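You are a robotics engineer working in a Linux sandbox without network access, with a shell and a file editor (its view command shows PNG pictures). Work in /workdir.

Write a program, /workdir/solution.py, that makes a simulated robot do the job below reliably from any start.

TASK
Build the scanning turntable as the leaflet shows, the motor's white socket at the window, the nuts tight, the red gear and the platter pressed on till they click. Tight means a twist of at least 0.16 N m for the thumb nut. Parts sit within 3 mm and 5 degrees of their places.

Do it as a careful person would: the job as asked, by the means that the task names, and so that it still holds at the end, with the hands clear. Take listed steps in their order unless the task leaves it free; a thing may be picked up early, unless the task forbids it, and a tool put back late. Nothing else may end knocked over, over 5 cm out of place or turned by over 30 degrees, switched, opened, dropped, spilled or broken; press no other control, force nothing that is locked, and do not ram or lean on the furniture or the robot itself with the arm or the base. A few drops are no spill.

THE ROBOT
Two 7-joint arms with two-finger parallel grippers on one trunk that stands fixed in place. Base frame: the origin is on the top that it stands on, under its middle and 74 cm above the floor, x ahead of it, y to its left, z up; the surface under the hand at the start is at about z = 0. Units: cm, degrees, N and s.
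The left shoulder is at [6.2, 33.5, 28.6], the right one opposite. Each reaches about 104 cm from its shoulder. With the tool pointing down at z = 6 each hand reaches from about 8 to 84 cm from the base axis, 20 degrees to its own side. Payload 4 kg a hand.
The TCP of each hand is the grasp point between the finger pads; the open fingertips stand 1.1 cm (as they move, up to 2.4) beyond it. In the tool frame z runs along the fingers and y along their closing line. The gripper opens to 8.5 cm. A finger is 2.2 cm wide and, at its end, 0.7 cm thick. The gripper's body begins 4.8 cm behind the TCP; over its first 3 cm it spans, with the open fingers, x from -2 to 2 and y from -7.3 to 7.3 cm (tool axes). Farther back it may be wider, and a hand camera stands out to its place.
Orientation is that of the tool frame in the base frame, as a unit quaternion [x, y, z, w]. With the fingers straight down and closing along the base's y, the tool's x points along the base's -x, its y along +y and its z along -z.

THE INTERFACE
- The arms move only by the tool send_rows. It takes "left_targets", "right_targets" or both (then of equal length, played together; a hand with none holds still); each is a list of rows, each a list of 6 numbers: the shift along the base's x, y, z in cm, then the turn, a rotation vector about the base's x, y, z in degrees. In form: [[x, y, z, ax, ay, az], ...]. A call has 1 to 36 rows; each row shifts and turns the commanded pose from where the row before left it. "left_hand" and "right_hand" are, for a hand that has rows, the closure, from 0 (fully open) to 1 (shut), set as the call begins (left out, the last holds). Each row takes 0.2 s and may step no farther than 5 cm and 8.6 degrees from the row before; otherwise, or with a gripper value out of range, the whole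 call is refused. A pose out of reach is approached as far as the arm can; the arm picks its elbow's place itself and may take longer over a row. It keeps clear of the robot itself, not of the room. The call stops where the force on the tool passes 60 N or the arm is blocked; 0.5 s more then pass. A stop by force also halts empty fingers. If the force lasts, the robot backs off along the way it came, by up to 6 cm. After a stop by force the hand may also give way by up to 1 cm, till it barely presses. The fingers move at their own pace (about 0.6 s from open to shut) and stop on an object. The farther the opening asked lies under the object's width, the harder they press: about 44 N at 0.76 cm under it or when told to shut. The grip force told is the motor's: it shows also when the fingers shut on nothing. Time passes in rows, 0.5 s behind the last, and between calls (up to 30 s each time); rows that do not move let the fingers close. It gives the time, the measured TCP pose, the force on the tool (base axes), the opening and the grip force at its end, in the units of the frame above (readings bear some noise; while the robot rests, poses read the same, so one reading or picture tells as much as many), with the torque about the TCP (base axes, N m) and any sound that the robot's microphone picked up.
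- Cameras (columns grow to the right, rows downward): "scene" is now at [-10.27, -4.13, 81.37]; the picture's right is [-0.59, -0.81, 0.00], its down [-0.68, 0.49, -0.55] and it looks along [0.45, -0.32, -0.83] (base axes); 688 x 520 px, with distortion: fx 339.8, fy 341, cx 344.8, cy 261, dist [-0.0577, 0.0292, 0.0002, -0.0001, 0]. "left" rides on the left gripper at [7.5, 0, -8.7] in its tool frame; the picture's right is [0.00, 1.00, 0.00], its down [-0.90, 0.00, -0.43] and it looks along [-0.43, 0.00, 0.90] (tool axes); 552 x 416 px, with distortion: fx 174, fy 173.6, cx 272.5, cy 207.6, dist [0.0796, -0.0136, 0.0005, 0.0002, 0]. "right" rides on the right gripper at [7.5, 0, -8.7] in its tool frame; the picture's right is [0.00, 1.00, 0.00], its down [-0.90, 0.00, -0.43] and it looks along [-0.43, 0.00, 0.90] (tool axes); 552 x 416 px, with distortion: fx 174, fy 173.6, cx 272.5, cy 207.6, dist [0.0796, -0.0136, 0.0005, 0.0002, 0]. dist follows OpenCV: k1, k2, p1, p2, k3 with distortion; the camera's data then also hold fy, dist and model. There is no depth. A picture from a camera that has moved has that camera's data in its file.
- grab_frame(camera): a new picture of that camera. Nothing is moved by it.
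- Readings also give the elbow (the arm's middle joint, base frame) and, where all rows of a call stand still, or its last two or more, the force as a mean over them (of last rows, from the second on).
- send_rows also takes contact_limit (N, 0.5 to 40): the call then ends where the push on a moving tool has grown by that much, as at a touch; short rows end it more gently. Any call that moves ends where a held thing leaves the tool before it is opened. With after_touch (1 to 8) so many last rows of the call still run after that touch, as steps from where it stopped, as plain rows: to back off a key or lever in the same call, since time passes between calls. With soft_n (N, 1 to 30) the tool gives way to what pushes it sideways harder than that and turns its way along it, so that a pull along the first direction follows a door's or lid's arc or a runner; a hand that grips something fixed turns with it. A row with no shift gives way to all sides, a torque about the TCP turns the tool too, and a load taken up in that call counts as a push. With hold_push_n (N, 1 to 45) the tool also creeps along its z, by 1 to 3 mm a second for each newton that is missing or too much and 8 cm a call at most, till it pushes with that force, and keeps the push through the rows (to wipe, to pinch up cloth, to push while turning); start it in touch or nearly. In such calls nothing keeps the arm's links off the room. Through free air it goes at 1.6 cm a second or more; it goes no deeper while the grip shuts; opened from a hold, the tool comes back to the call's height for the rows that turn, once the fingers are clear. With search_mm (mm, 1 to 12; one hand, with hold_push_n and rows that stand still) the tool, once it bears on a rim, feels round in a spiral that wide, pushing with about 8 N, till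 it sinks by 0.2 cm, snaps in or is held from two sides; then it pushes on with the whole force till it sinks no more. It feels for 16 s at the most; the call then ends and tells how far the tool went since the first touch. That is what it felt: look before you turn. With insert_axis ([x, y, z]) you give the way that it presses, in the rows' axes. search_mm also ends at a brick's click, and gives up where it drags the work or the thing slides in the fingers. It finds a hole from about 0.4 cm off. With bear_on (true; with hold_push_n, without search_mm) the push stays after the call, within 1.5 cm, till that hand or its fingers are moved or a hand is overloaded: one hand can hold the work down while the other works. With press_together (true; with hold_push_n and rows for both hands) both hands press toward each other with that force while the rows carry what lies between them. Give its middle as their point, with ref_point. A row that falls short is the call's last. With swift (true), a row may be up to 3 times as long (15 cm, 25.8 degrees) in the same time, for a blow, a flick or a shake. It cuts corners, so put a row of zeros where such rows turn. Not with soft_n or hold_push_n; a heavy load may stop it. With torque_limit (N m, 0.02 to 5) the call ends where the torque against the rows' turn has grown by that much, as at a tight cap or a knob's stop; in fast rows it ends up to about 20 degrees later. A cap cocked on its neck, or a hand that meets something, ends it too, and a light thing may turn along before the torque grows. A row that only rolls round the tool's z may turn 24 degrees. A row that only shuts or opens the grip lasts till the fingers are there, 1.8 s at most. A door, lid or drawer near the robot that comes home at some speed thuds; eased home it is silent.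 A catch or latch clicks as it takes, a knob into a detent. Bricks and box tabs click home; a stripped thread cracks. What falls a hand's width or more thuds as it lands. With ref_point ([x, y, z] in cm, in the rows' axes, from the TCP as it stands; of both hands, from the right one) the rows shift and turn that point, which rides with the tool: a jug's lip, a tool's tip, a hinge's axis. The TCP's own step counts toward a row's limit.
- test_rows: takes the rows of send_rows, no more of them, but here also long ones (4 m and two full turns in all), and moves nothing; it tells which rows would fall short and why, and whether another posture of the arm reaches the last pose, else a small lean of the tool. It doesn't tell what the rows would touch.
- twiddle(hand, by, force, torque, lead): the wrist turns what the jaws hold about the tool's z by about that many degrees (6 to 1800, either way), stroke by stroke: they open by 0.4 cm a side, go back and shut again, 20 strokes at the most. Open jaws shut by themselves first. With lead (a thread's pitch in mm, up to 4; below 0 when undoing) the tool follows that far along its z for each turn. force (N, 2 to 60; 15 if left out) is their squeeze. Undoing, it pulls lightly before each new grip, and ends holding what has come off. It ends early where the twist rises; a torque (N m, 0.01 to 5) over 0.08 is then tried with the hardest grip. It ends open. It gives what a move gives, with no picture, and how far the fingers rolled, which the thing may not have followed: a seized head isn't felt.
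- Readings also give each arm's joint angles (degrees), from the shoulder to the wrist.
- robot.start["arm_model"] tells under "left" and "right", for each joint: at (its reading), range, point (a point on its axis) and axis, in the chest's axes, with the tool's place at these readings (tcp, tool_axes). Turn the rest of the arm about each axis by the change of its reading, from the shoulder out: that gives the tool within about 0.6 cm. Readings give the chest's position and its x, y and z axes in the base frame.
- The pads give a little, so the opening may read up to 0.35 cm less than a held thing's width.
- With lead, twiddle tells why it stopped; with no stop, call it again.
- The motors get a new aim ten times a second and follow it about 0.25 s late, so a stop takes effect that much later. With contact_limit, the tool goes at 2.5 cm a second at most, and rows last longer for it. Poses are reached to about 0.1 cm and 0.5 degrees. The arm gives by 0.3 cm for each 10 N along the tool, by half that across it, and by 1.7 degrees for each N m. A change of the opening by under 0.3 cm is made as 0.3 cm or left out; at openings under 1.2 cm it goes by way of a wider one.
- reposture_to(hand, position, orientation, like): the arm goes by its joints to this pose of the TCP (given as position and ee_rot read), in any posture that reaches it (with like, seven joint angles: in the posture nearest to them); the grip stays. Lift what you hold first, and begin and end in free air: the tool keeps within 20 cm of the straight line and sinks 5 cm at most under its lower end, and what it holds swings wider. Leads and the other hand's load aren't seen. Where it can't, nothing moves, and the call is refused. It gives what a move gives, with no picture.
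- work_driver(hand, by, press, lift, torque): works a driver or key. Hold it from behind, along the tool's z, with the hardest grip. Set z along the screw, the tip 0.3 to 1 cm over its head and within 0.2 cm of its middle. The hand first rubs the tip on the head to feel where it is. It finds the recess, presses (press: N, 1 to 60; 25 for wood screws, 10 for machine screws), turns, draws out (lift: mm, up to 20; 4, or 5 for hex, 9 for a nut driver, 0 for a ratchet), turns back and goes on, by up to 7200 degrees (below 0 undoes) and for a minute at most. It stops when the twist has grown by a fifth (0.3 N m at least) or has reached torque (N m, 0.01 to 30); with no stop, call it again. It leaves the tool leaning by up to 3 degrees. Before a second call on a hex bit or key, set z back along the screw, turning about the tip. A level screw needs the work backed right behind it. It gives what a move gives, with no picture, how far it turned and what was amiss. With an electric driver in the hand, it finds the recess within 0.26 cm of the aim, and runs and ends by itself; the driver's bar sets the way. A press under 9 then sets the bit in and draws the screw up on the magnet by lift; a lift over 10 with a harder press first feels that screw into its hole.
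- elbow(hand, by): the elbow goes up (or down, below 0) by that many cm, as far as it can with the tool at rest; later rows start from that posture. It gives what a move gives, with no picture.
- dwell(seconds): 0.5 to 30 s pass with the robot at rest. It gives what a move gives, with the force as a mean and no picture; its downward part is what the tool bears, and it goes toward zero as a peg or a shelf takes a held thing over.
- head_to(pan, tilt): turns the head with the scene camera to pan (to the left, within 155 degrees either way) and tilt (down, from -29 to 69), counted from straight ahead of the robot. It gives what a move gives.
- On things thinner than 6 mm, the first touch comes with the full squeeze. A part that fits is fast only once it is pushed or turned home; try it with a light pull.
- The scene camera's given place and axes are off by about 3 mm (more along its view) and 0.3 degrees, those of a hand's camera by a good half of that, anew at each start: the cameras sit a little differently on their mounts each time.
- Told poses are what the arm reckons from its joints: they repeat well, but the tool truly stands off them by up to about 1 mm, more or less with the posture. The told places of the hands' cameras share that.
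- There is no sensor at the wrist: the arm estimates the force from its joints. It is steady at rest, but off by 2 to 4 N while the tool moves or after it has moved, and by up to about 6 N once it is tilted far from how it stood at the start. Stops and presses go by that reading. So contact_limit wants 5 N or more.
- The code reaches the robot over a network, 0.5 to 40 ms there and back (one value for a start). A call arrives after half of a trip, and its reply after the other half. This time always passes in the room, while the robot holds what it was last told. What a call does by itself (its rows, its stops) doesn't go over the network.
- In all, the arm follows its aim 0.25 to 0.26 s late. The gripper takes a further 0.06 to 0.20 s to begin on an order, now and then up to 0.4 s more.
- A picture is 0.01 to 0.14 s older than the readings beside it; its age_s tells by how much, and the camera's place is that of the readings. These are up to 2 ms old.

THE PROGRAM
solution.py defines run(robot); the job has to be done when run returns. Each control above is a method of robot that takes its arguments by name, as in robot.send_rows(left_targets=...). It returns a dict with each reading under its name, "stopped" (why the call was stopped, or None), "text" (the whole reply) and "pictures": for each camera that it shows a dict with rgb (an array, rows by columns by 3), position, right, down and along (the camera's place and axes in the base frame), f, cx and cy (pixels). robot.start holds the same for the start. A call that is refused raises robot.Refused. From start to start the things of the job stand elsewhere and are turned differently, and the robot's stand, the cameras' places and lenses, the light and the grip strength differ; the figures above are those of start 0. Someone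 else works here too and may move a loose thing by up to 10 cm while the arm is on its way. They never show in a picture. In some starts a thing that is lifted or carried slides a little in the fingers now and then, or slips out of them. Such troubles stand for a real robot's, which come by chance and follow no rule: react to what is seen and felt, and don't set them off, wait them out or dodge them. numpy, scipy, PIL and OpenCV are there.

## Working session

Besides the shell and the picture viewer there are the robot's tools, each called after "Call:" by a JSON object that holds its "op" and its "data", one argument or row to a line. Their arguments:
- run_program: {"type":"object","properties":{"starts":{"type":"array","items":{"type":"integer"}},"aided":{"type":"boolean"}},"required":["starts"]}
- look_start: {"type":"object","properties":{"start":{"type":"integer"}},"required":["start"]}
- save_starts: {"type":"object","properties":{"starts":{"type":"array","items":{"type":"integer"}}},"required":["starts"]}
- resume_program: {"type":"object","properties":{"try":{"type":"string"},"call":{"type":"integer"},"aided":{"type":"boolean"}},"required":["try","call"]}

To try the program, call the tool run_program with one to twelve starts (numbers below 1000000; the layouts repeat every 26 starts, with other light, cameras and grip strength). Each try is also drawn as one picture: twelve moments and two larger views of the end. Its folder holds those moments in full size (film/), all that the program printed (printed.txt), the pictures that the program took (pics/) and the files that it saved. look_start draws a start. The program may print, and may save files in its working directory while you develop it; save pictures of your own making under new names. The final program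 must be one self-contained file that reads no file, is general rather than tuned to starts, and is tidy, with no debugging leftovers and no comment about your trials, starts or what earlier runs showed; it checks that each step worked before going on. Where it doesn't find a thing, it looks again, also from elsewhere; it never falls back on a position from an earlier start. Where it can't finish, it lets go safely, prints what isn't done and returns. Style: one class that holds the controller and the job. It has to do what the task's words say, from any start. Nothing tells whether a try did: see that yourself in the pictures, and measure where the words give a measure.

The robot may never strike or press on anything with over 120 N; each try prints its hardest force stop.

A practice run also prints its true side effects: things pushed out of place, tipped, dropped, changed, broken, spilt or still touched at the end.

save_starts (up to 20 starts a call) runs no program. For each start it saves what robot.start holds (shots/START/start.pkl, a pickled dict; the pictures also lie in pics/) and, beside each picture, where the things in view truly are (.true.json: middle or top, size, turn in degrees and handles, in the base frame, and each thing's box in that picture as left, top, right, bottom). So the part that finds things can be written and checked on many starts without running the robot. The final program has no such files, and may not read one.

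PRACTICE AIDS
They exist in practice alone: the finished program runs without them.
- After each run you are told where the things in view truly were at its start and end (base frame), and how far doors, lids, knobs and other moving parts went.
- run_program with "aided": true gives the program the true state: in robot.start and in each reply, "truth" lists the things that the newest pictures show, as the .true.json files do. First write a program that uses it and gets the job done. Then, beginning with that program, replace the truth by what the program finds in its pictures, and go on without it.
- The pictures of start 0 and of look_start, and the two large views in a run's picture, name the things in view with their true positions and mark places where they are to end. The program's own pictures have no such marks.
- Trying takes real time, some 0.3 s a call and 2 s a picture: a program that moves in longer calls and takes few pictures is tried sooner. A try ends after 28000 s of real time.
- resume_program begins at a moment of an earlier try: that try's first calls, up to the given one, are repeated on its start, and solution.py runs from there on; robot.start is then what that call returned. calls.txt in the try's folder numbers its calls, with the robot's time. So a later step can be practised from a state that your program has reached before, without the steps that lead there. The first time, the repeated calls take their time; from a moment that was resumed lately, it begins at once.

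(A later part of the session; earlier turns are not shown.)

```bash
cd /workdir/dev; cat e1.py; cat ../solution.py
```

```text
from ed import *
P='/workdir/dev/p6_plan.py'
sub(P,'"bearing": (5.5, 8.8, 8.66, 5.5, 15)','"bearing": (5.5, 8.8, 8.55, 5.5, 15)')
sub(P,'"nut": (7.6, 8.8, 8.66, 8.2, 15)','"nut": (7.6, 8.8, 8.55, 8.2, 15)')
G='/workdir/dev/p1_geom.py'
sub(G,'def line(start, end):','def line(start, end, step=3.0):')
sub(G,'np.linalg.norm(change[:3]) / 3.0,','np.linalg.norm(change[:3]) / step,')
meth('track_held','''
    def track_held(self, view):
        """Brings the held part's pose up to date. A large part also shows if it has slid along the fingers."""
        kind, before, slid = self.held.kind, self.in_hand().frame, 0.0
        pinch = self.tool() @ shift(z=fingertip(GRIPS[kind][0]) - 0.5)
        shape = placed(inverse(pinch) @ before, SHAPES[kind])
        turns = (0.3 * (kind == "ring"), 0.5, 0.5 * (kind in ("ring", "bridge")))
        if kind not in SMALL:
            fits = [refine(shape, pinch @ shift(z=z), [view], (0.02, 0.05, 0.05, *turns), widths=(1.5, 1))
                    for z in np.arange(-0.75, 1.06, 0.15)]
            slid = (inverse(pinch) @ max(fits, key=lambda fit: fit[1])[0])[2, 3]
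        start = align(shape, pinch @ shift(z=0 if -0.35 < slid < 0.2 else slid), [view], 0.2)[1]
        moved, score, _ = refine(shape, start, [view], (0.1, 0.1, 0, *turns))
        self.note("held", kind=kind, score=score / LOOKS[kind][2], slid=slid, moved=difference(np.eye(4), inverse(pinch) @ moved))
        if score > 0.4 * LOOKS[kind][2]:
            self.held.frame = inverse(self.tool()) @ moved @ inverse(pinch) @ before
''')
sub(P,'FASTENED = (','SMALL = ("spacer", "bearing", "nut")\nFASTENED = (')
meth('aim','''
    def aim(self, post, at_part, at_gears):
        """Looks at the base and, if asked, at the held part and the gears. Brings the seat up to date."""
        view = self.look()
        if at_part:
            self.track_held(view)
        self.follow_base([view])
        if at_gears:
            self.track_gears([view], solids([self.in_hand()]))
        self.seat = max(self.seats(self.held.kind, post), key=lambda seat: seat[:3, 0] @ self.seat[:3, 0])

    def gauge(self):
        """Sets the held part on its post's tip, beside its hole, and so learns how deep it sits in the fingers."""
        kind, aside = self.held.kind, shift(*0.5 * self.tool()[:3, 1])
        self.settle(aside @ self.tool_at(9.9))
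        self.follow(line(self.tool(), aside @ self.tool_at(7.7), 0.2), contact_limit=7)
        slid, touched = self.foot_height() - SEATS[kind].meets, self.state["stopped"]
        self.note("gauge", kind=kind, slid=slid, touched=bool(touched), force=self.reading("contact_force"))
        self.slide(shift(z=1.1) @ self.tool())
        if not touched or slid > 0.9:
            raise RuntimeError(f"the {kind} did not meet its post as it should")
        self.held.frame = shift(z=slid / -self.tool()[2, 2]) @ self.held.frame
        self.settle(self.tool_at(9.9))
''')
sub(J,'''        self.aim(post, True)
        self.go(self.tool_at(9.9))
        if kind != "platter":
            self.aim(post, True)
        self.settle(self.tool_at(9.6))
''','''        self.aim(post, kind not in SMALL, kind in ("planet", "ring"))
        self.go(self.tool_at(9.9))
        if kind in ("bearing", "nut"):
            self.gauge()
        if kind != "platter":
            self.aim(post, kind != "spacer", kind == "planet")
        self.settle(self.tool_at(9.6))
''')
meth('sink','''
    def sink(self):
        """Lowers the held part towards its seat till it meets something. A planet comes in sideways past the sun."""
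        kind, levels = self.held.kind, SEATS[self.held.kind]
        outward = shift(*unit(self.seat[:3, 3] @ self.seat[:3, :3] * (1, 1, 0)) * 0.2 * (kind == "planet"))
        self.slide(self.tool_at(levels.meets + 0.35, outward), contact_limit=8)
        if self.state["stopped"]:
            return
        self.settle(self.tool_at(levels.meets + 0.3, outward))
        if kind == "planet":
            self.slide(self.tool_at(6.4, outward), contact_limit=6)
            if self.foot_height() < 6.55:
                self.settle(self.tool_at(6.35))
        self.slide(self.tool_at(levels.release - 0.1), contact_limit=7)
''')
import sys; sys.path.insert(0,'/workdir/dev')
import devrun
def run(robot):
    d=devrun.resumed(devrun.Ring4,robot,22,140,('ring',None))
    d.go_on(16,['ABDCE','BDCE','CBDE','ECBD','DBCE'])
```

```bash
cd /workdir/dev; cat p7_job.py
```

```text
# ---------------------------------------------------------------- the job

class TurntableBuilder:
    """Finds the kit's parts with a hand's camera and mounts them one by one.

    A step that goes wrong raises RuntimeError; mount() then looks afresh and tries it again.
    """

    def __init__(self, robot):
        self.robot, self.state = robot, robot.start
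        self.hand = "right"
        self.shoulders = {"left": np.array([6.0, 33.0, 28.6]), "right": np.array([6.0, -33.0, 28.6])}
        self.lens = None                  # the camera's told pose in the tool frame
        self.correction = np.eye(4)       # its true pose in the told one
        self.board = self.wood = self.base = None
        self.room = []                    # the solids of the furniture and of the robot's own feet
        self.fixtures = []                # those of the pegs, and of whatever else was met on the board
        self.loose = []                   # parts that lie about, posed in the robot's frame
        self.sought = []                  # those that the hand has gone for in vain since its last grip
        self.mounted = {}                 # parts by (kind, post), posed in the base's frame
        self.held = None                  # the part in the hand, posed in the tool frame
        self.seat = None                  # where the part was last taken to, in the base's frame
        self.clicked = False              # whether it has been heard to click home
        self.ceiling = BOARD_TOP + HEIGHTS["base"]  # the height of the highest thing on the board

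    # ------------------------------------------------------------ readings and moves

    def reading(self, name):
        return self.state[f"{self.hand}_{name}"]

    def tool(self):
        return pose(self.reading("position"), Rotation.from_quat(self.reading("ee_rot")).as_matrix())

    def call(self, control, **arguments):
        """Works one of the robot's controls. Notices a click, and the loss of the held part."""
        reply = getattr(self.robot, control)(**arguments)
        self.state = {**self.state, **reply}
        self.clicked |= any(sound in str(reply.get("heard")) for sound in ("snap", "click"))
        if self.held and (self.reading("finger_gap") < GRIPS[self.held.kind][0] - 1.1
                          or "left the tool" in str(reply.get("stopped"))):
            kind, self.held = self.held.kind, None
            raise RuntimeError(f"the {kind} slipped out of the fingers")
        return reply

    def send(self, rows, gap=None, **options):
        if gap is not None:
            options[f"{self.hand}_hand"] = float(1 - gap / FULL_GAP)
        for first in range(0, len(rows), 36):
            options[f"{self.hand}_targets"] = np.array(rows[first:first + 36]).tolist()
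            if self.call("send_rows", **options)["stopped"]:
                break

    def follow(self, poses, gap=None, **options):
        poses = [self.tool(), *poses]
        self.send([difference(before, after) for before, after in zip(poses, poses[1:])], gap, **options)

    def stay(self, count, gap=None, **options):
        self.send(np.zeros((count, 6)), gap, **options)

    def set_gap(self, gap):
        self.stay(1, gap)
        self.stay(1)

    def slide(self, target, gap=None, **options):
        self.follow(line(self.tool(), target), gap, **options)

    def settle(self, target):
        """Works off what is left of the way to a pose."""
        for _ in range(3):
            error = difference(self.tool(), target)
            if abs(error[:3]).max() > 0.025 or abs(error[3:]).max() > 0.25:
                self.slide(target)

    def carried_points(self):
        """Points on the hand, open or shut, and on what it holds, in the tool frame."""
        held = [transform(self.held.frame, RIM_POINTS[self.held.kind])] if self.held else []
        return np.vstack([hand_points(0.0), hand_points(FULL_GAP), *held])

    def raised(self, tool, extra=0.0):
        """The tool pose lifted, if need be, till the hand and its load pass over everything on the board."""
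        lowest = transform(tool, self.carried_points())[:, 2].min()
        return shift(z=max(0, self.ceiling + 1.2 + extra - lowest)) @ tool

    def rise(self):
        if self.raised(self.tool())[2, 3] > self.tool()[2, 3] + 0.3:
            self.slide(self.raised(self.tool()))

    def travel(self, target, gap):
        """Goes above the kit and round the furniture, and comes straight down to a pose. Tells if it got there."""
        start, shoulder = self.tool(), self.shoulders[self.hand]
        for extra in range(0, 31, 5):
            lifted, over = self.raised(start, extra), self.raised(target, extra)
            way = sweep(shoulder, lifted, over)
            if clearance(way, self.carried_points(), self.room).min() > 0:
                break
        else:
            raise RuntimeError("there is no free way")
        self.follow((line(start, lifted) + [lifted] if extra else []) + way, gap)
        if self.is_at(over) and over[2, 3] > target[2, 3] + 0.1:
            self.slide(target)
        return self.is_at(target)

    def is_at(self, target):
        error = difference(self.tool(), target)
        return abs(error[:3]).max() < 1 and abs(error[3:]).max() < 4

    def swing(self):
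        """How far the elbow has swung aside."""
        return abs(self.reading("joint angles")[2])

    def go(self, target, gap=None):
        """Takes the tool to a pose; changes the arm's posture where that is in the way."""
        self.rise()
        if self.swing() > 50:
            self.call("elbow", hand=self.hand, by=20)
        if self.swing() > 100 or not self.travel(target, gap):
            self.reposture()
            if not self.travel(target, gap):
                raise RuntimeError("the arm falls short of its aim")

    def reposture(self, around=None):
        """Brings the arm, by its joints, to an easy posture high above the table."""
        if around is None:
            around = bearing(self.board[:3, 3] - self.shoulders[self.hand]) - 20
        target = at_height(pointing_down(self.shoulders[self.hand] + polar(40, around), around), 41)
        self.slide(at_height(self.tool(), 41))
        self.call("reposture_to", hand=self.hand, position=target[:3, 3].tolist(), like=[around, 15, 0, 80, 0, 85, 0],
                  orientation=Rotation.from_matrix(target[:3, :3]).as_quat().tolist())

    def park(self):
        """Takes the hand as far from the board as it can without nearing the screen."""
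        places = {around: transform(inverse(self.board), self.shoulders[self.hand] + polar(40, around))
                  for around in range(-35, 36, 10)}
        self.reposture(max((around for around in places if places[around][1] < 36),
                           key=lambda around: np.hypot(*places[around][:2])))

    # ------------------------------------------------------------ choosing poses

    def assembly(self):
        return SHAPES["base"] + solids(self.mounted.values())

    def obstacles(self, near, without=None):
        """The solids of the kit round a pose."""
        parts = [part for part in self.loose if part is not without and apart(part.frame, near) < 40]
        return solids(parts) + self.fixtures + placed(self.base, self.assembly())

    def feasible(self, tools):
        """Whether the arm reaches these tool poses with its forearm clear of the furniture."""
        tools = np.asarray(tools)
        elbow, wrist = arm_joints(self.shoulders[self.hand], tools)
        forearm = wrist + np.linspace(0, 1, 6)[:, None, None] * (elbow - wrist)
        return arm_reaches(self.shoulders[self.hand], tools) & (distance(self.room, forearm).min(0) > 6.5)

    def rank(self, tools, gaps, obstacles, costs=0.0):
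        """The indices of the tool poses that are in reach and clear at these openings, the best first."""
        tools = np.asarray(tools)
        lifted = np.array([at_height(tool, max(tool[2, 3], 14.5)) for tool in tools])
        usable = np.flatnonzero(self.feasible(tools) & self.feasible(lifted) & (abs(tools[:, 2, 1]) < 0.13))
        if not len(usable):
            return []
        points = np.vstack([hand_points(gap) for gap in gaps])
        floor = placed(self.board, SHAPES["board"] + [prism(200, -9, -BOARD_TOP)])
        room = clearance(tools[usable], points, obstacles + self.room)
        free = (room > 0.15) & (clearance(tools[usable], points, floor) > 0.1)
        headings = np.array([heading_of(tool) for tool in tools[usable]])
        outward = bearing((tools[usable, :3, 3] - self.shoulders[self.hand]).T)
        cost = (np.broadcast_to(costs, len(tools))[usable] + 2 * np.maximum(0.9 - room, 0)
                + 0.003 * abs(wrap(headings - outward)) + 0.002 * abs(wrap(headings - heading_of(self.tool()))))
        return usable[free][np.argsort(cost[free])].tolist()

    def viewpoint(self, target, offset, height=0.0):
        """A tool pose from which the camera, about this level offset away, sees the target."""
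        shoulder, wanted = self.shoulders[self.hand], np.asarray(target) + offset
        outward = unit((wanted - shoulder) * (1, 1, 0))
        tools, costs = [], []
        for lean in (0, 12, -12, -24, -36):
            level = max(height, self.raised(pointing_down((0, 0, 0), 0, lean))[2, 3])
            for roll in range(-120, 121, 15):
                heading = bearing(outward) + roll
                attitude = pointing_down((0, 0, level), heading, lean)
                for back in (0, 2, -2, 4, -4, 7, -7, 10, -10, 14, -14, 20):
                    tools.append(shift(*(wanted - back * outward - (attitude @ self.lens)[:3, 3])[:2]) @ attitude)
                    costs.append(abs(back) + 0.15 * abs(lean) + 0.01 * abs(roll)
                                 + 0.02 * abs(wrap(heading - heading_of(self.tool()))))
        cameras = np.array(tools) @ self.lens
        x, y, z = (unit(target - cameras[:, :3, 3])[:, None] @ cameras[:, :3, :3])[:, 0].T
        costs = costs + 30 * (ramp(abs(x / z), 0.9, 1.4) + ramp(y / z, -0.8, -1.2) + ramp(y / z, 0.1, 0.5)) + 99 * (z < 0)
        for index in np.argsort(np.where(self.feasible(tools), costs, np.inf))[:200]:
            if clearance([tools[index]], self.carried_points(), self.room)[0] > 1:
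                return tools[index]
        raise RuntimeError("there is no place to look from")

    # ------------------------------------------------------------ looking

    def snapshot(self):
        time.sleep(0.25)  # a picture is older than its readings, so the arm has to be at rest before
        picture = self.call("grab_frame", camera=self.hand)["pictures"][self.hand]
        return picture, self.tool(), self.reading("finger_gap")

    def look(self):
        return make_view(*self.snapshot(), self.correction)

    def look_round(self, target, angles, radius=10.0):
        """Views of a point from these directions."""
        views = []
        for angle in angles:
            self.go(self.viewpoint(target, polar(radius, angle)), None if self.held else FULL_GAP)
            views.append(self.look())
        return views

    def find_bench(self):
        """Finds the board with the head's camera, and so where the furniture stands."""
        self.board = find_board(make_view(self.state["pictures"]["scene"]))
        for pan in (None, 0, -35, 35):
            if self.board is None:
                if pan is None:
                    for self.hand in HANDS:
                        self.slide(at_height(self.tool(), 41))
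                else:
                    self.call("head_to", pan=pan, tilt=55)
                self.board = find_board(make_view(self.call("grab_frame", camera="scene")["pictures"]["scene"]))
        if self.board is None:
            raise RuntimeError("the board is not to be seen")
        self.room = placed(self.board, FURNITURE) + [
            solid for shoulder in self.shoulders.values() for solid in placed(shift(*shoulder[:2]), ARM_FOOT)]

    def get_ready(self):
        """Parks the left hand and brings the right one over the board."""
        self.lens = inverse(self.tool()) @ make_view(self.state["pictures"][self.hand]).pose
        self.find_bench()
        self.hand = "left"
        self.park()
        self.hand = "right"
        self.reposture()

    def calibrate(self, shots):
        """Finds the base in a survey's snapshots, and from views all round it how the camera sits."""
        overviews = [make_view(*shot) for shot in shots]
        self.board = fit_board(self.board, overviews)
        self.wood = wood_colour(overviews, self.board)
        places = blobs("base", overviews, self.wood, self.board, BOARD_HALF)
        if not places:
            raise RuntimeError("the base is not to be seen")
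        centre = places[0][1]
        outward, views = bearing(centre - self.shoulders[self.hand]), []
        for roll, height in ((-115, 16), (0, 14), (115, 16)):
            self.go(pointing_down((*centre[:2], height), outward + roll), FULL_GAP)
            views.append(make_view(*self.snapshot()))
        self.go(self.viewpoint(centre, 0, 15))
        views.append(make_view(*self.snapshot()))
        base, score, correction = fit_camera(shift(*centre[:2], BOARD_TOP), views, best_views(overviews, centre, 4))
        if score < 0.38:
            raise RuntimeError("the base is not where it was seen")
        self.base, self.correction = shift(*base[:2, 3], BOARD_TOP) @ turn(z=bearing(base[:3, 0])), correction

    def survey(self, wide=False):
        """Looks over the whole board and its surroundings, and finds the base and the parts not yet mounted."""
        xs, ys = ((-36, -22, -7, 7, 22, 36), (-20, -6, 8)) if wide else ((-28, -14, 0, 14, 28), (-13, 3))
        places = [transform(self.board, (x, y, 0)) for row, y in enumerate(ys) for x in xs[::(-1) ** row]]
        shots = []
        for place in places:
            self.go(self.viewpoint(place, 0, 18), FULL_GAP)
            shots.append(self.snapshot())
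        if self.base is None:
            self.calibrate(shots)
        views = [make_view(*shot, self.correction) for shot in shots]
        self.track_base(best_views(views, self.base[:3, 3], 4))
        known = [SimpleNamespace(kind="base", frame=self.base)]
        for kind, count in COUNTS.items():
            count -= sum(part.kind == kind for part in self.mounted.values())
            vain = [part.frame for part in self.sought if part.kind == kind]
            if count:
                found = find_parts(kind, count + len(vain) // 2, views, self.wood, self.board, self.board @ shift(y=-1),
                                   BOARD_HALF + (14 + 6 * wide, 6.5), known)
                known += sorted(found, key=lambda part: sum(apart(part.frame, place) < 2 for place in vain) // 2)[:count]
        self.loose = known[1:]
        if not self.fixtures:
            self.fixtures = [solid for part in self.loose if part.kind in PEG_HEIGHTS and part.frame[2, 3] > BOARD_TOP + 0.2
                             for solid in placed(shift(*part.frame[:2, 3], BOARD_TOP), PEG)]
< truncated lines 282-458 >
...  self.ceiling = max(BOARD_TOP + HEIGHTS["base"], span(part)[1])
        self.set_gap(GRIPS[part.kind][0] + 0.9)
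        return part

    def lay_down(self, goal):
        """Sets the held part down at a pose on the board."""
        tool = goal @ inverse(self.held.frame)
        self.go(shift(z=5) @ tool)
        self.slide(shift(z=-0.05) @ tool, contact_limit=6)
        if self.tool()[2, 3] > tool[2, 3] + 1.3:
            self.fixtures += placed(goal, SHAPES[self.held.kind])
            raise RuntimeError(f"something is in the way of laying the {self.held.kind} down")
        self.loose.append(self.let_go())
        self.rise()
        return self.loose[-1]

    def put_away(self):
        """Lays the held part upright on a free spot."""
        for goal in self.free_spots(self.in_hand(), np.eye(4), inverse(self.held.frame)):
            return self.lay_down(goal)
        raise RuntimeError(f"there is no room to lay the {self.held.kind} down")

    def fetch(self, kind, post):
        """Takes the nearest part of a kind so that it can go to its seat."""
        if self.base is None:
            self.survey()
        parts = [part for part in self.loose if part.kind == kind]
        if not parts:
            raise RuntimeError(f"no {kind} is to be seen")
        part = min(parts, key=lambda part: apart(part.frame, self.base) + tilt_of(part.frame))
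        self.sought.append(part)
        for _ in range(4):
            self.inspect(part)
            hold = self.grip_for_seat(part, part.frame, post)
            if hold is not None:
                return self.take(part, hold)
            part = self.lay_anew(part, post)
        raise RuntimeError(f"the {kind} won't lie so that it can be mounted")

    # ------------------------------------------------------------ mounting

    def tool_at(self, height, offset=np.eye(4)):
        """The tool pose that has the held part over its seat, its foot at this height over the base's."""
        return self.base @ at_height(self.seat, height) @ offset @ inverse(self.held.frame)

    def foot_height(self):
        return self.in_hand().frame[2, 3] - self.base[2, 3]

    def aim(self, post, closely):
        """Looks at the base and, if closely, at the held part and the gears. Brings the seat up to date."""
        view = self.look()
        if closely:
            self.track_held(view)
        self.follow_base([view])
        if closely and self.held.kind in ("planet", "ring"):
            self.track_gears([view], solids([self.in_hand()]))
        self.seat = max(self.seats(self.held.kind, post), key=lambda seat: seat[:3, 0] @ self.seat[:3, 0])

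    def hover(self, post):
        """Brings the held part over its seat, by sight."""
        kind = self.held.kind
        self.seat = self.best_seat(kind, post, self.held.hold)
        if self.seat is None:
            raise RuntimeError(f"the {kind} can't be brought to its seat as it is held")
        tool = self.raised(self.tool_at(12.0))
        back = unit(tool[:3, 0] * (1, 1, 0)) * (3 if kind == "platter" else 0)
        self.go(shift(*(self.base[:3, 3] - (tool @ self.lens)[:3, 3] - back)[:2]) @ tool)
        self.aim(post, True)
        self.go(self.tool_at(9.9))
        if kind != "platter":
            self.aim(post, True)
        self.settle(self.tool_at(9.6))

    def rock(self, height, radius, angle, **options):
        """Rocks the held part about its axis and circles with it, round its seat."""
        count = np.arange(1, 25)
        size = ramp(np.minimum(count, 24 - count), 0, 2)
        self.follow([self.tool_at(height, shift(*circle) @ turn(z=yaw)) for circle, yaw
                     in zip(polar(radius * size, 60 * count), angle * size * np.sin(count * np.pi / 4))], **options)
        self.note("rocked", foot=self.foot_height(), force=self.reading("contact_force"))

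    def rock_in(self):
        """Bears on the ring and rocks it, ever wider, till its teeth have found the planets' all round."""
        levels = SEATS["ring"]
        for radius, angle, force in ((0.1, 2, 6), (0.14, 4, 8), (0.22, 4, 10), (0.22, 5, 10), (0.28, 5, 12)):
            if levels.entered < self.foot_height() < levels.meets + 0.5:
                self.rock(self.foot_height(), radius, angle, hold_push_n=force)
        if self.foot_height() < levels.entered:
            self.rock(levels.release - 0.1, 0.1, 3)

    def sink(self):
        """Lowers the held part towards its seat till it meets something."""
        kind, levels = self.held.kind, SEATS[self.held.kind]
        outward = shift(*unit(self.seat[:3, 3] @ self.seat[:3, :3] * (1, 1, 0)) * 0.2 * (kind == "planet"))
        if levels.meets < 8.5:
            self.slide(self.tool_at(levels.meets + 0.6, outward), contact_limit=8)
        if self.foot_height() > levels.meets + 0.95:
            return
        self.settle(self.tool_at(levels.meets + 0.25, outward))
        if kind == "planet":
            self.slide(self.tool_at(6.4, outward), contact_limit=6)
            if self.foot_height() < 6.55:
                self.settle(self.tool_at(6.35))
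        self.slide(self.tool_at(levels.release - 0.1), contact_limit=7)

    def lower(self):
        """Puts the held part on its seat, feeling for the way in where it meets something, and lets go."""
        kind, levels = self.held.kind, SEATS[self.held.kind]
        self.sink()
        self.note("lowered", kind=kind, foot=self.foot_height(), off=difference(self.base @ self.seat, self.in_hand().frame)[:2], force=self.reading("contact_force"))
        if kind == "ring":
            self.rock_in()
        elif self.foot_height() > levels.entered:
            self.stay(5, hold_push_n=10, search_mm=3, insert_axis=[0, 0, -1])
            self.note("searched", foot=self.foot_height(), off=difference(self.base @ self.seat, self.in_hand().frame)[:2], text=self.state["stopped"])
            if kind in FASTENED and "bears again" in str(self.state["stopped"]):
                self.let_go()
                raise RuntimeError(f"the {kind} had to feel its way, and wants a look before it is fastened")
        if self.foot_height() > levels.entered:
            raise RuntimeError(f"the {kind} did not go onto its seat")
        if kind in ("bearing", "motor") and self.foot_height() > levels.home + 0.1:
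            self.slide(shift(z=levels.home - self.foot_height()) @ self.tool(), contact_limit=22)
            self.note("pushed", foot=self.foot_height(), force=self.reading("contact_force"))
        return self.let_go()

    def touch(self, kind, gap):
        """Sets the fingertips on a mounted part. Gives the tool's height at which the part is home."""
        top = shift(z=HEIGHTS[kind] + fingertip(gap)) @ self.seat
        tools = np.array([top @ pointing_down((0, 0, 0), heading) for heading in range(0, 360, 15)])
        order = self.rank(shift(z=0.2) @ self.base @ tools, (gap,), self.obstacles(self.base))
        if not order:
            raise RuntimeError(f"the fingers can't get at the {kind}")
        self.go(self.raised(self.base @ tools[order[0]], 0.3), gap)
        self.follow_base([self.look()], kind)
        tool = self.base @ tools[order[0]]
        self.settle(self.raised(tool, 0.3))
        self.slide(shift(z=-0.4) @ tool, contact_limit=8)
        self.note("touch", kind=kind, high=self.tool()[2, 3] - tool[2, 3], force=self.reading("contact_force"))
        if self.tool()[2, 3] < tool[2, 3] - 0.3:
            raise RuntimeError(f"the {kind} is not on its seat")
        return tool[2, 3]

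    def press(self, kind):
        """Presses a part home, harder if need be: a bearing astride its post, the others till they click."""
        home = self.touch(kind, 1.2 if kind == "bearing" else 0.0)
        for force in (25, 33, 39, 45, 45, None):
            if force:
                self.stay(10, hold_push_n=force)
            else:
                self.send([(0, 0, -0.15, 0, 0, 0)] * 11)
            high = self.tool()[2, 3] - home
            self.note("press", high=high, clicked=self.clicked, force=self.reading("contact_force"))
            if high < 0.15 if kind == "bearing" else self.clicked:
                return self.slide(shift(z=2.0) @ self.tool())
        raise RuntimeError(f"the {kind} won't be pressed home")

    def tighten(self):
        """Grips the nut hard, bears down on it, and turns it slowly. Tells whether the twist rose as on a tight one."""
        self.set_gap(0.0)
        rest, twist = self.reading("moment")[2], 0.0
        for _ in range(7):
            self.send([(0, 0, 0, 0, 0, -0.75)] * 4, hold_push_n=15)
            twist = self.reading("moment")[2] - rest
            self.note("tighten", twist=twist, rest=rest, z=self.tool()[2, 3], gap=self.reading("finger_gap"))
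            if twist > TIGHT:
                break
        self.set_gap(GRIPS["nut"][0] + 0.9)
        return twist > TIGHT

    def screw_on(self, nut):
        """Runs the nut that stands on its post down, and tightens it."""
        width, tips = GRIPS["nut"][:2]
        seat = (self.base @ self.seat)[:3, 3]
        home = pointing_down(seat + (tips + 0.15 + fingertip(width)) * UP, heading_of(self.tool()))
        run = np.clip(nut.frame[2, 3] - seat[2], 0, THREAD_RUN)  # how far it has yet to go
        if apart(self.tool(), home) > 0.6:
            self.go(shift(z=run) @ home, width + 0.9)
        for _ in range(6):
            self.settle(pointing_down(home[:3, 3] + max(run, 0) * UP, heading_of(self.tool())))
            reply = self.call("twiddle", hand=self.hand, by=900, force=15, torque=0.2, lead=10 * THREAD_PITCH)
            run -= THREAD_PITCH * abs(reply["fingers rolled"]) / 360
            self.note("twiddle", run=run, off=(self.tool() - home)[:3, 3], stopped=reply["stopped"], rolled=reply["fingers rolled"])
            if reply["stopped"] and run < 0.3 and self.tighten():
                return
            self.call("elbow", hand=self.hand, by=20)
        raise RuntimeError("the nut won't come tight")

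    def on_seat(self, kind):
        """The part that is seen on or near the seat, or None."""
        levels, centre = SEATS[kind], centre_of(kind, self.base @ self.seat)
        angles = bearing(self.base[:3, 3] - centre + 0.01) + np.array([-70, 70])
        views = self.look_round(centre, angles, 4 + RADII[kind])
        self.follow_base(views, kind)
        seat, others, fits = self.base @ self.seat, placed(self.base, self.assembly()), []
        for lift in np.arange(0, max(levels.meets - levels.home, 1) + 0.3, 0.5):
            for reach in (0.05, 1.5) if RADII[kind] > 2 else (0.05,):
                frame = align(SHAPES[kind], shift(z=lift) @ seat, views, reach, others)[1]
                for _ in range(1 + (reach > 1)):
                    frame, score, _ = refine(SHAPES[kind], frame, views, (0.2, 0.2, 0.3, 4, 4, 2 * (kind in REPEATS)), others)
                fits.append((score / LOOKS[kind][2] - 0.05 * reach, frame))
        score, frame = max(fits, key=lambda fit: fit[0])
        coloured = overlap(kind, frame, views, self.wood, others)[0]
        self.note("on seat", kind=kind, score=score, colour=coloured, off=difference(seat, frame))
        if kind in TEETH:
            frame = to_tooth(kind, frame, views, others)[0]
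        if kind == "planet":
            self.track_gears(views, placed(frame, SHAPES[kind]))
        return SimpleNamespace(kind=kind, frame=frame) if score * coloured > 0.44 else None

    def is_centred(self, part):
        return apart(part.frame, self.base @ self.seat) < (0.6 if part.kind == "platter" else 0.3)

    def is_home(self, part):
        return self.is_centred(part) and abs(span(part)[1] - (self.base @ self.seat)[2, 3] - HEIGHTS[part.kind]) < 0.42

    def recover(self, kind, post, attempt):
        """Takes stock after a trouble. Gives the part if it is on its seat and only has to be fastened."""
        self.rise()
        if self.held:
            if attempt % 2 == 0:
                self.put_away()
                self.seat = None
            return None
        part = self.on_seat(kind) if self.seat is not None else None
        if part is None:
            self.seat = None
            self.survey(wide=attempt > 2)
        elif self.is_home(part) or kind in FASTENED and self.is_centred(part):
            return part
        else:
            hold = self.grip_for_seat(part, part.frame, post)
            self.take(part, hold) if hold is not None else self.lay_anew(part, post)
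        return None

    def mount(self, kind, post):
        """Mounts one part and checks it; takes stock and tries again where a step goes wrong."""
        self.seat = None
        for attempt in range(ATTEMPTS):
            try:
                part = self.recover(kind, post, attempt) if attempt else None
                if part is None:
                    if not self.held:
                        self.fetch(kind, post)
                    self.hover(post)
                    part = self.lower()
                if kind == "nut":
                    self.screw_on(part)
                elif kind in FASTENED:
                    self.press(kind)
                part = self.on_seat(kind)
                if part is None or not self.is_home(part):
                    raise RuntimeError(f"the {kind} is not seen at its place")
                yaw = bearing((inverse(self.base) @ part.frame)[:3, 0]) - bearing(self.seat[:3, 0])
                self.mounted[kind, post] = SimpleNamespace(kind=kind, frame=self.seat @ turn(z=yaw))
                return
            except (RuntimeError, self.robot.Refused) as trouble:
                print(f"{kind}: {trouble}")
                self.note("TROUBLE", what=str(trouble))
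        raise RuntimeError(f"the {kind} could not be mounted")

    def withdraw(self):
        """Lays down what is still held, at the last wherever it is, and takes the hand away."""
        for attempt in range(4):
            try:
                self.rise()
                if self.held and attempt < 3:
                    self.put_away()
                elif self.held:
                    self.slide(at_height(self.tool(), 2), contact_limit=6)
                    self.let_go()
                return self.reposture() if self.board is not None else None
            except (RuntimeError, self.robot.Refused) as trouble:
                print(f"While withdrawing: {trouble}")

    def note(self, *args, **values):
        pass

    def run(self):
        steps = [(kind, post) for kind in SEATS for post in (range(3) if COUNTS[kind] == 3 else [None])]
        try:
            self.get_ready()
            for kind, post in steps:
                self.mount(kind, post)
            print("The turntable is built.")
        except (RuntimeError, self.robot.Refused) as trouble:
            print(f"Stopped: {trouble}. Not mounted: {', '.join(step[0] for step in steps if step not in self.mounted)}.")
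        self.withdraw()


def run(robot):
    TurntableBuilder(robot).run()
```

```bash
cd /workdir/dev; sed -n 280,462p p7_job.py
```

```text
            self.fixtures = [solid for part in self.loose if part.kind in PEG_HEIGHTS and part.frame[2, 3] > BOARD_TOP + 0.2
                             for solid in placed(shift(*part.frame[:2, 3], BOARD_TOP), PEG)]

    def track_base(self, views, cover=()):
        """Brings the base's pose up to date. Where it isn't at its place, looks round for it and tells so."""
        cover = [*cover, *solids([self.in_hand()] if self.held else [])]
        frame = align(self.assembly(), self.base, views, 0.9, cover)[1]
        frame, score, _ = refine(self.assembly(), frame, views, (0.5, 0.5, 0, 0, 0, 3), cover)
        self.note("base", score=score, moved=difference(self.base, frame)[[0, 1, 5]])
        there = score > 0.3
        if not there:
            views = self.look_round(self.base[:3, 3] + 5 * UP, heading_of(self.tool()) + np.array([0, 120, 240]), 6)
            frame, score = find_base(self.assembly(), self.base, views, 12)
            self.note("base anew", score=score, moved=difference(self.base, frame)[[0, 1, 5]])
            if score < 0.3:
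                raise RuntimeError("the base is not to be seen")
        self.base = frame
        return there

    def follow_base(self, views, seated=None):
        """The same in the midst of a step, with a part of this kind on the seat. The platter hides the base."""
        cover = placed(self.base @ self.seat, SHAPES[seated]) if seated else []
        if seated != "platter" and not self.track_base(views, cover):
            raise RuntimeError("the base has been moved")

    def track_gears(self, views, cover):
        """Brings the turns of the mounted gears up to date."""
        for part in self.mounted.values():
            if part.kind in TEETH:
                others = placed(self.base, solids(other for other in self.mounted.values() if other is not part))
                frame, clear = to_tooth(part.kind, self.base @ part.frame, views, others + cover)
                self.note("teeth", kind=part.kind, clear=clear, turn=difference(self.base @ part.frame, frame)[5])
                if clear > 0.8:
                    part.frame = inverse(self.base) @ frame

    def in_hand(self):
        """The held part, posed in the robot's frame."""
        return SimpleNamespace(kind=self.held.kind, frame=self.tool() @ self.held.frame)

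    def track_held(self, view):
        """Brings the held part's pose up to date; it may have slid along the fingers."""
        kind, before = self.held.kind, self.in_hand().frame
        pinch = self.tool() @ shift(z=fingertip(GRIPS[kind][0]) - 0.5)
        shape = placed(inverse(pinch) @ before, SHAPES[kind])
        turns = (0.3 * (kind == "ring"), 0.5, 0.5 * (kind in ("ring", "bridge")))
        fits = [refine(shape, pinch @ shift(z=z), [view], (0.02, 0.05, 0.05, *turns), widths=(1.5, 1))
                for z in np.arange(-0.75, 0.76, 0.15)]
        slid = (inverse(pinch) @ max(fits, key=lambda fit: fit[1])[0])[2, 3]
        moved, score, _ = refine(shape, pinch @ shift(z=0 if -0.35 < slid < 0.2 else slid), [view], (0.1, 0.1, 0, *turns))
        self.note("held", kind=kind, score=score / LOOKS[kind][2], slid=slid, moved=difference(np.eye(4), inverse(pinch) @ moved))
        if score > 0.4 * LOOKS[kind][2]:
            self.held.frame = inverse(self.tool()) @ moved @ inverse(pinch) @ before

    def inspect(self, part):
        """Looks at a loose part from all sides and brings its pose up to date."""
        centre = centre_of(part.kind, part.frame)
        if part.kind == "motor":
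            views = self.look_round(centre, bearing(part.frame[:3, 0]) + np.arange(4) * 90, 11)
        else:
            outward = bearing(centre - self.shoulders[self.hand])
            views = self.look_round(centre, outward + np.array([-120, 0, 120]), 10 - RADII[part.kind] / 2)
        known = [SimpleNamespace(kind="base", frame=self.base)] + [other for other in self.loose if other is not part]
        found = find_parts(part.kind, 1, views, self.wood, self.board, shift(*centre), np.array([2.5, 2.5]), known)
        if not found:
            raise RuntimeError(f"the {part.kind} is no longer where it was seen")
        part.frame = found[0].frame
        self.note("inspect", kind=part.kind, score=found[0].score, colour=found[0].colour, frame=part.frame)
        if part.kind in TEETH:
            part.frame = to_tooth(part.kind, part.frame, views)[0]
        if part.kind == "motor":
            part.frame, lead = to_socket(part.frame, views)
            self.note("socket", lead=lead, yaw=bearing(part.frame[:3, 0]))

    # ------------------------------------------------------------ handling

    def seats(self, kind, post):
        """The poses, in the base's frame, in which a part may sit at its place."""
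        def yaw(*key):
            return bearing(self.mounted[key].frame[:3, 0])

        phase = 0
        if kind == "planet":
            phase = planet_phase(post, yaw("sun", None))
        if kind == "ring":
            phase = ring_phase(np.array([yaw("planet", index) for index in range(3)]))
        place = shift(*(POSTS[post] if post is not None else (0, 0, 0))) @ shift(z=SEATS[kind].home)
        return np.array([place @ turn(z=phase + angle) for angle in np.arange(0, 360, SEATS[kind].step)])

    def best_seat(self, kind, post, hold):
        """The seat that suits a part held so, or None: on a post with the camera over the base, else between the posts."""
        seats, width = self.seats(kind, post), GRIPS[kind][0]
        tools = shift(z=SEATS[kind].release - SEATS[kind].home) @ seats @ hold
        if post is None:
            costs = -np.linalg.norm((tools[:, None, :3, 3] - POSTS)[..., :2], axis=-1).min(1)
        else:
            costs = 0.3 * (unit(tools[:, :2, 3]) * tools[:, :2, 0]).sum(1)
        order = self.rank(self.base @ tools, (width, width + 0.9), self.obstacles(self.base), costs)
        return seats[order[0]] if order else None

    def grip_for_seat(self, part, frame, post):
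        """A hold by which the part, if it lies at this pose, can go straight to its seat; or None."""
        width, obstacles = GRIPS[part.kind][0], self.obstacles(frame, part)
        leans = (0, -6, 6, -12, 12, -18, 18) if tilt_of(frame) < 45 else ()
        for lean, sink in product(leans, (0.5, 0) if part.kind in PEG_HEIGHTS else (0,)):
            options = holds(part.kind, lean, -0.02 * lean, sink)
            for index in self.rank(frame @ options, (width, width + 1.4), obstacles)[:8]:
                if self.best_seat(part.kind, post, options[index]) is not None:
                    return options[index]
        return None

    def free_spots(self, part, attitude, hold):
        """Poses on free parts of the board at which a part held so can be let go in this attitude."""
        kind, width, obstacles = part.kind, GRIPS[part.kind][0], self.obstacles(self.board, part)
        lowest = transform(lying(kind, UP, attitude, 0) @ hold, hand_points(width))[:, 2].min()
        places = grid(self.board, *BOARD_HALF - min(RADII[kind], 3) - 1.5, 1.5).reshape(-1, 3)
        room = distance(obstacles, places + np.array([0.3, 1.2, 2.0, 3.0])[:, None, None] * UP).min(0) - RADII[kind]
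        cost = (0.1 * np.linalg.norm(places - part.frame[:3, 3], axis=1) + 3 * np.maximum(4 - room, 0)
                + 0.3 * abs(np.linalg.norm(places - self.shoulders[self.hand], axis=1) - 55))
        cost[(room < 0.5) | (lowest < -0.6)] = np.inf
        for _ in range(14):
            if np.isfinite(cost.min()):
                place = places[cost.argmin()]
                cost[np.linalg.norm(places - place, axis=1) < 4] = np.inf
                goals = np.array([lying(kind, place, turn(z=yaw) @ attitude, BOARD_TOP + max(0.15 - lowest, 0))
                                  for yaw in range(0, 360, 15)])
                yield from goals[self.rank(goals @ hold, (width, width + 0.9), obstacles)[:1 if RADII[kind] > 5 else 8]]

    def lay_anew(self, part, post):
        """Takes a part as it lies and lays it upright within easy reach; one upside down goes on its side first."""
        kind, width = part.kind, GRIPS[part.kind][0]
        flipped, obstacles = tilt_of(part.frame) > 120, self.obstacles(part.frame, part)
        up = shift(z=HEIGHTS[kind]) @ turn(x=180) if flipped else np.eye(4)
        ways = awkward_holds(kind, 45 * (tilt_of(part.frame) > 60))

        def can_go_on(goal):
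            if not flipped:
                inward = unit((self.shoulders[self.hand] - goal[:3, 3]) * (1, 1, 0))
                return all(self.grip_for_seat(part, shift(*miss * inward) @ goal, post) is not None for miss in (0.5, 0))
            tools = goal @ np.concatenate([holds(kind, *way) for way in ways[:4]])
            return bool(self.rank(tools, (width, width + 1.4), self.obstacles(goal, part)))

        for way in ways:
            options = up @ holds(kind, *way)
            for hold in options[self.rank(part.frame @ options, (width, width + 1.4), obstacles)[:2]]:
                attitudes = [turn(*angle * hold[:3, 1]) for angle in ((90, -90) if flipped else (0,))]
                attitude = min(attitudes, key=lambda turned: (turned @ hold)[2, 2])
                for goal in filter(can_go_on, self.free_spots(part, attitude, hold)):
                    self.note("relay", way=way, pick=part.frame @ hold, put=goal @ hold)
                    self.take(part, hold)
                    return self.lay_down(goal)
        raise RuntimeError(f"the {kind} lies where the hand can't take it")

    def take(self, part, hold):
        """Grips a part and lifts it."""
        kind, width, tool = part.kind, GRIPS[part.kind][0], part.frame @ hold
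        self.go(shift(z=span(part)[1] + 1.5 - transform(tool, hand_points(width))[:, 2].min()) @ tool, width + 1.4)
        score, frame = align(SHAPES[kind], part.frame, [self.look()], 0.6, self.obstacles(part.frame, part))
        self.note("last look", kind=kind, score=score, moved=difference(part.frame, frame)[:2])
        if score < 0.4 * LOOKS[kind][2] or apart(frame, part.frame) > 0.45:
            raise RuntimeError(f"the {kind} is no longer where it was seen")
        self.slide(shift(z=0.3) @ tool, contact_limit=9)
        if self.tool()[2, 3] > tool[2, 3] + 0.6:
            raise RuntimeError(f"the fingers met something on their way down to the {kind}")
        self.settle(tool)
        frame = inverse(self.tool()) @ part.frame
        self.set_gap(0.0)
        self.note("grip", kind=kind, gap=self.reading("finger_gap"), off=frame[:3, 3] - inverse(hold)[:3, 3])
        if abs(self.reading("finger_gap") - width) > 0.3:
            self.set_gap(width + 1.4)
            raise RuntimeError(f"the fingers did not close properly on the {kind}")
        self.loose = [other for other in self.loose if other is not part]
        frame = shift(*(frame - inverse(hold))[:3, 3] * (1, 0, 1)) @ inverse(hold)
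        self.held = SimpleNamespace(kind=kind, frame=frame, hold=hold)
        self.clicked, self.sought = False, []

    def let_go(self):
        """Opens the fingers a little; gives the part, posed in the robot's frame."""
        part, self.held = self.in_hand(), None
        self.ceiling = max(BOARD_TOP + HEIGHTS["base"], span(part)[1])
        self.set_gap(GRIPS[part.kind][0] + 0.9)
        return part

    def lay_down(self, goal):
```

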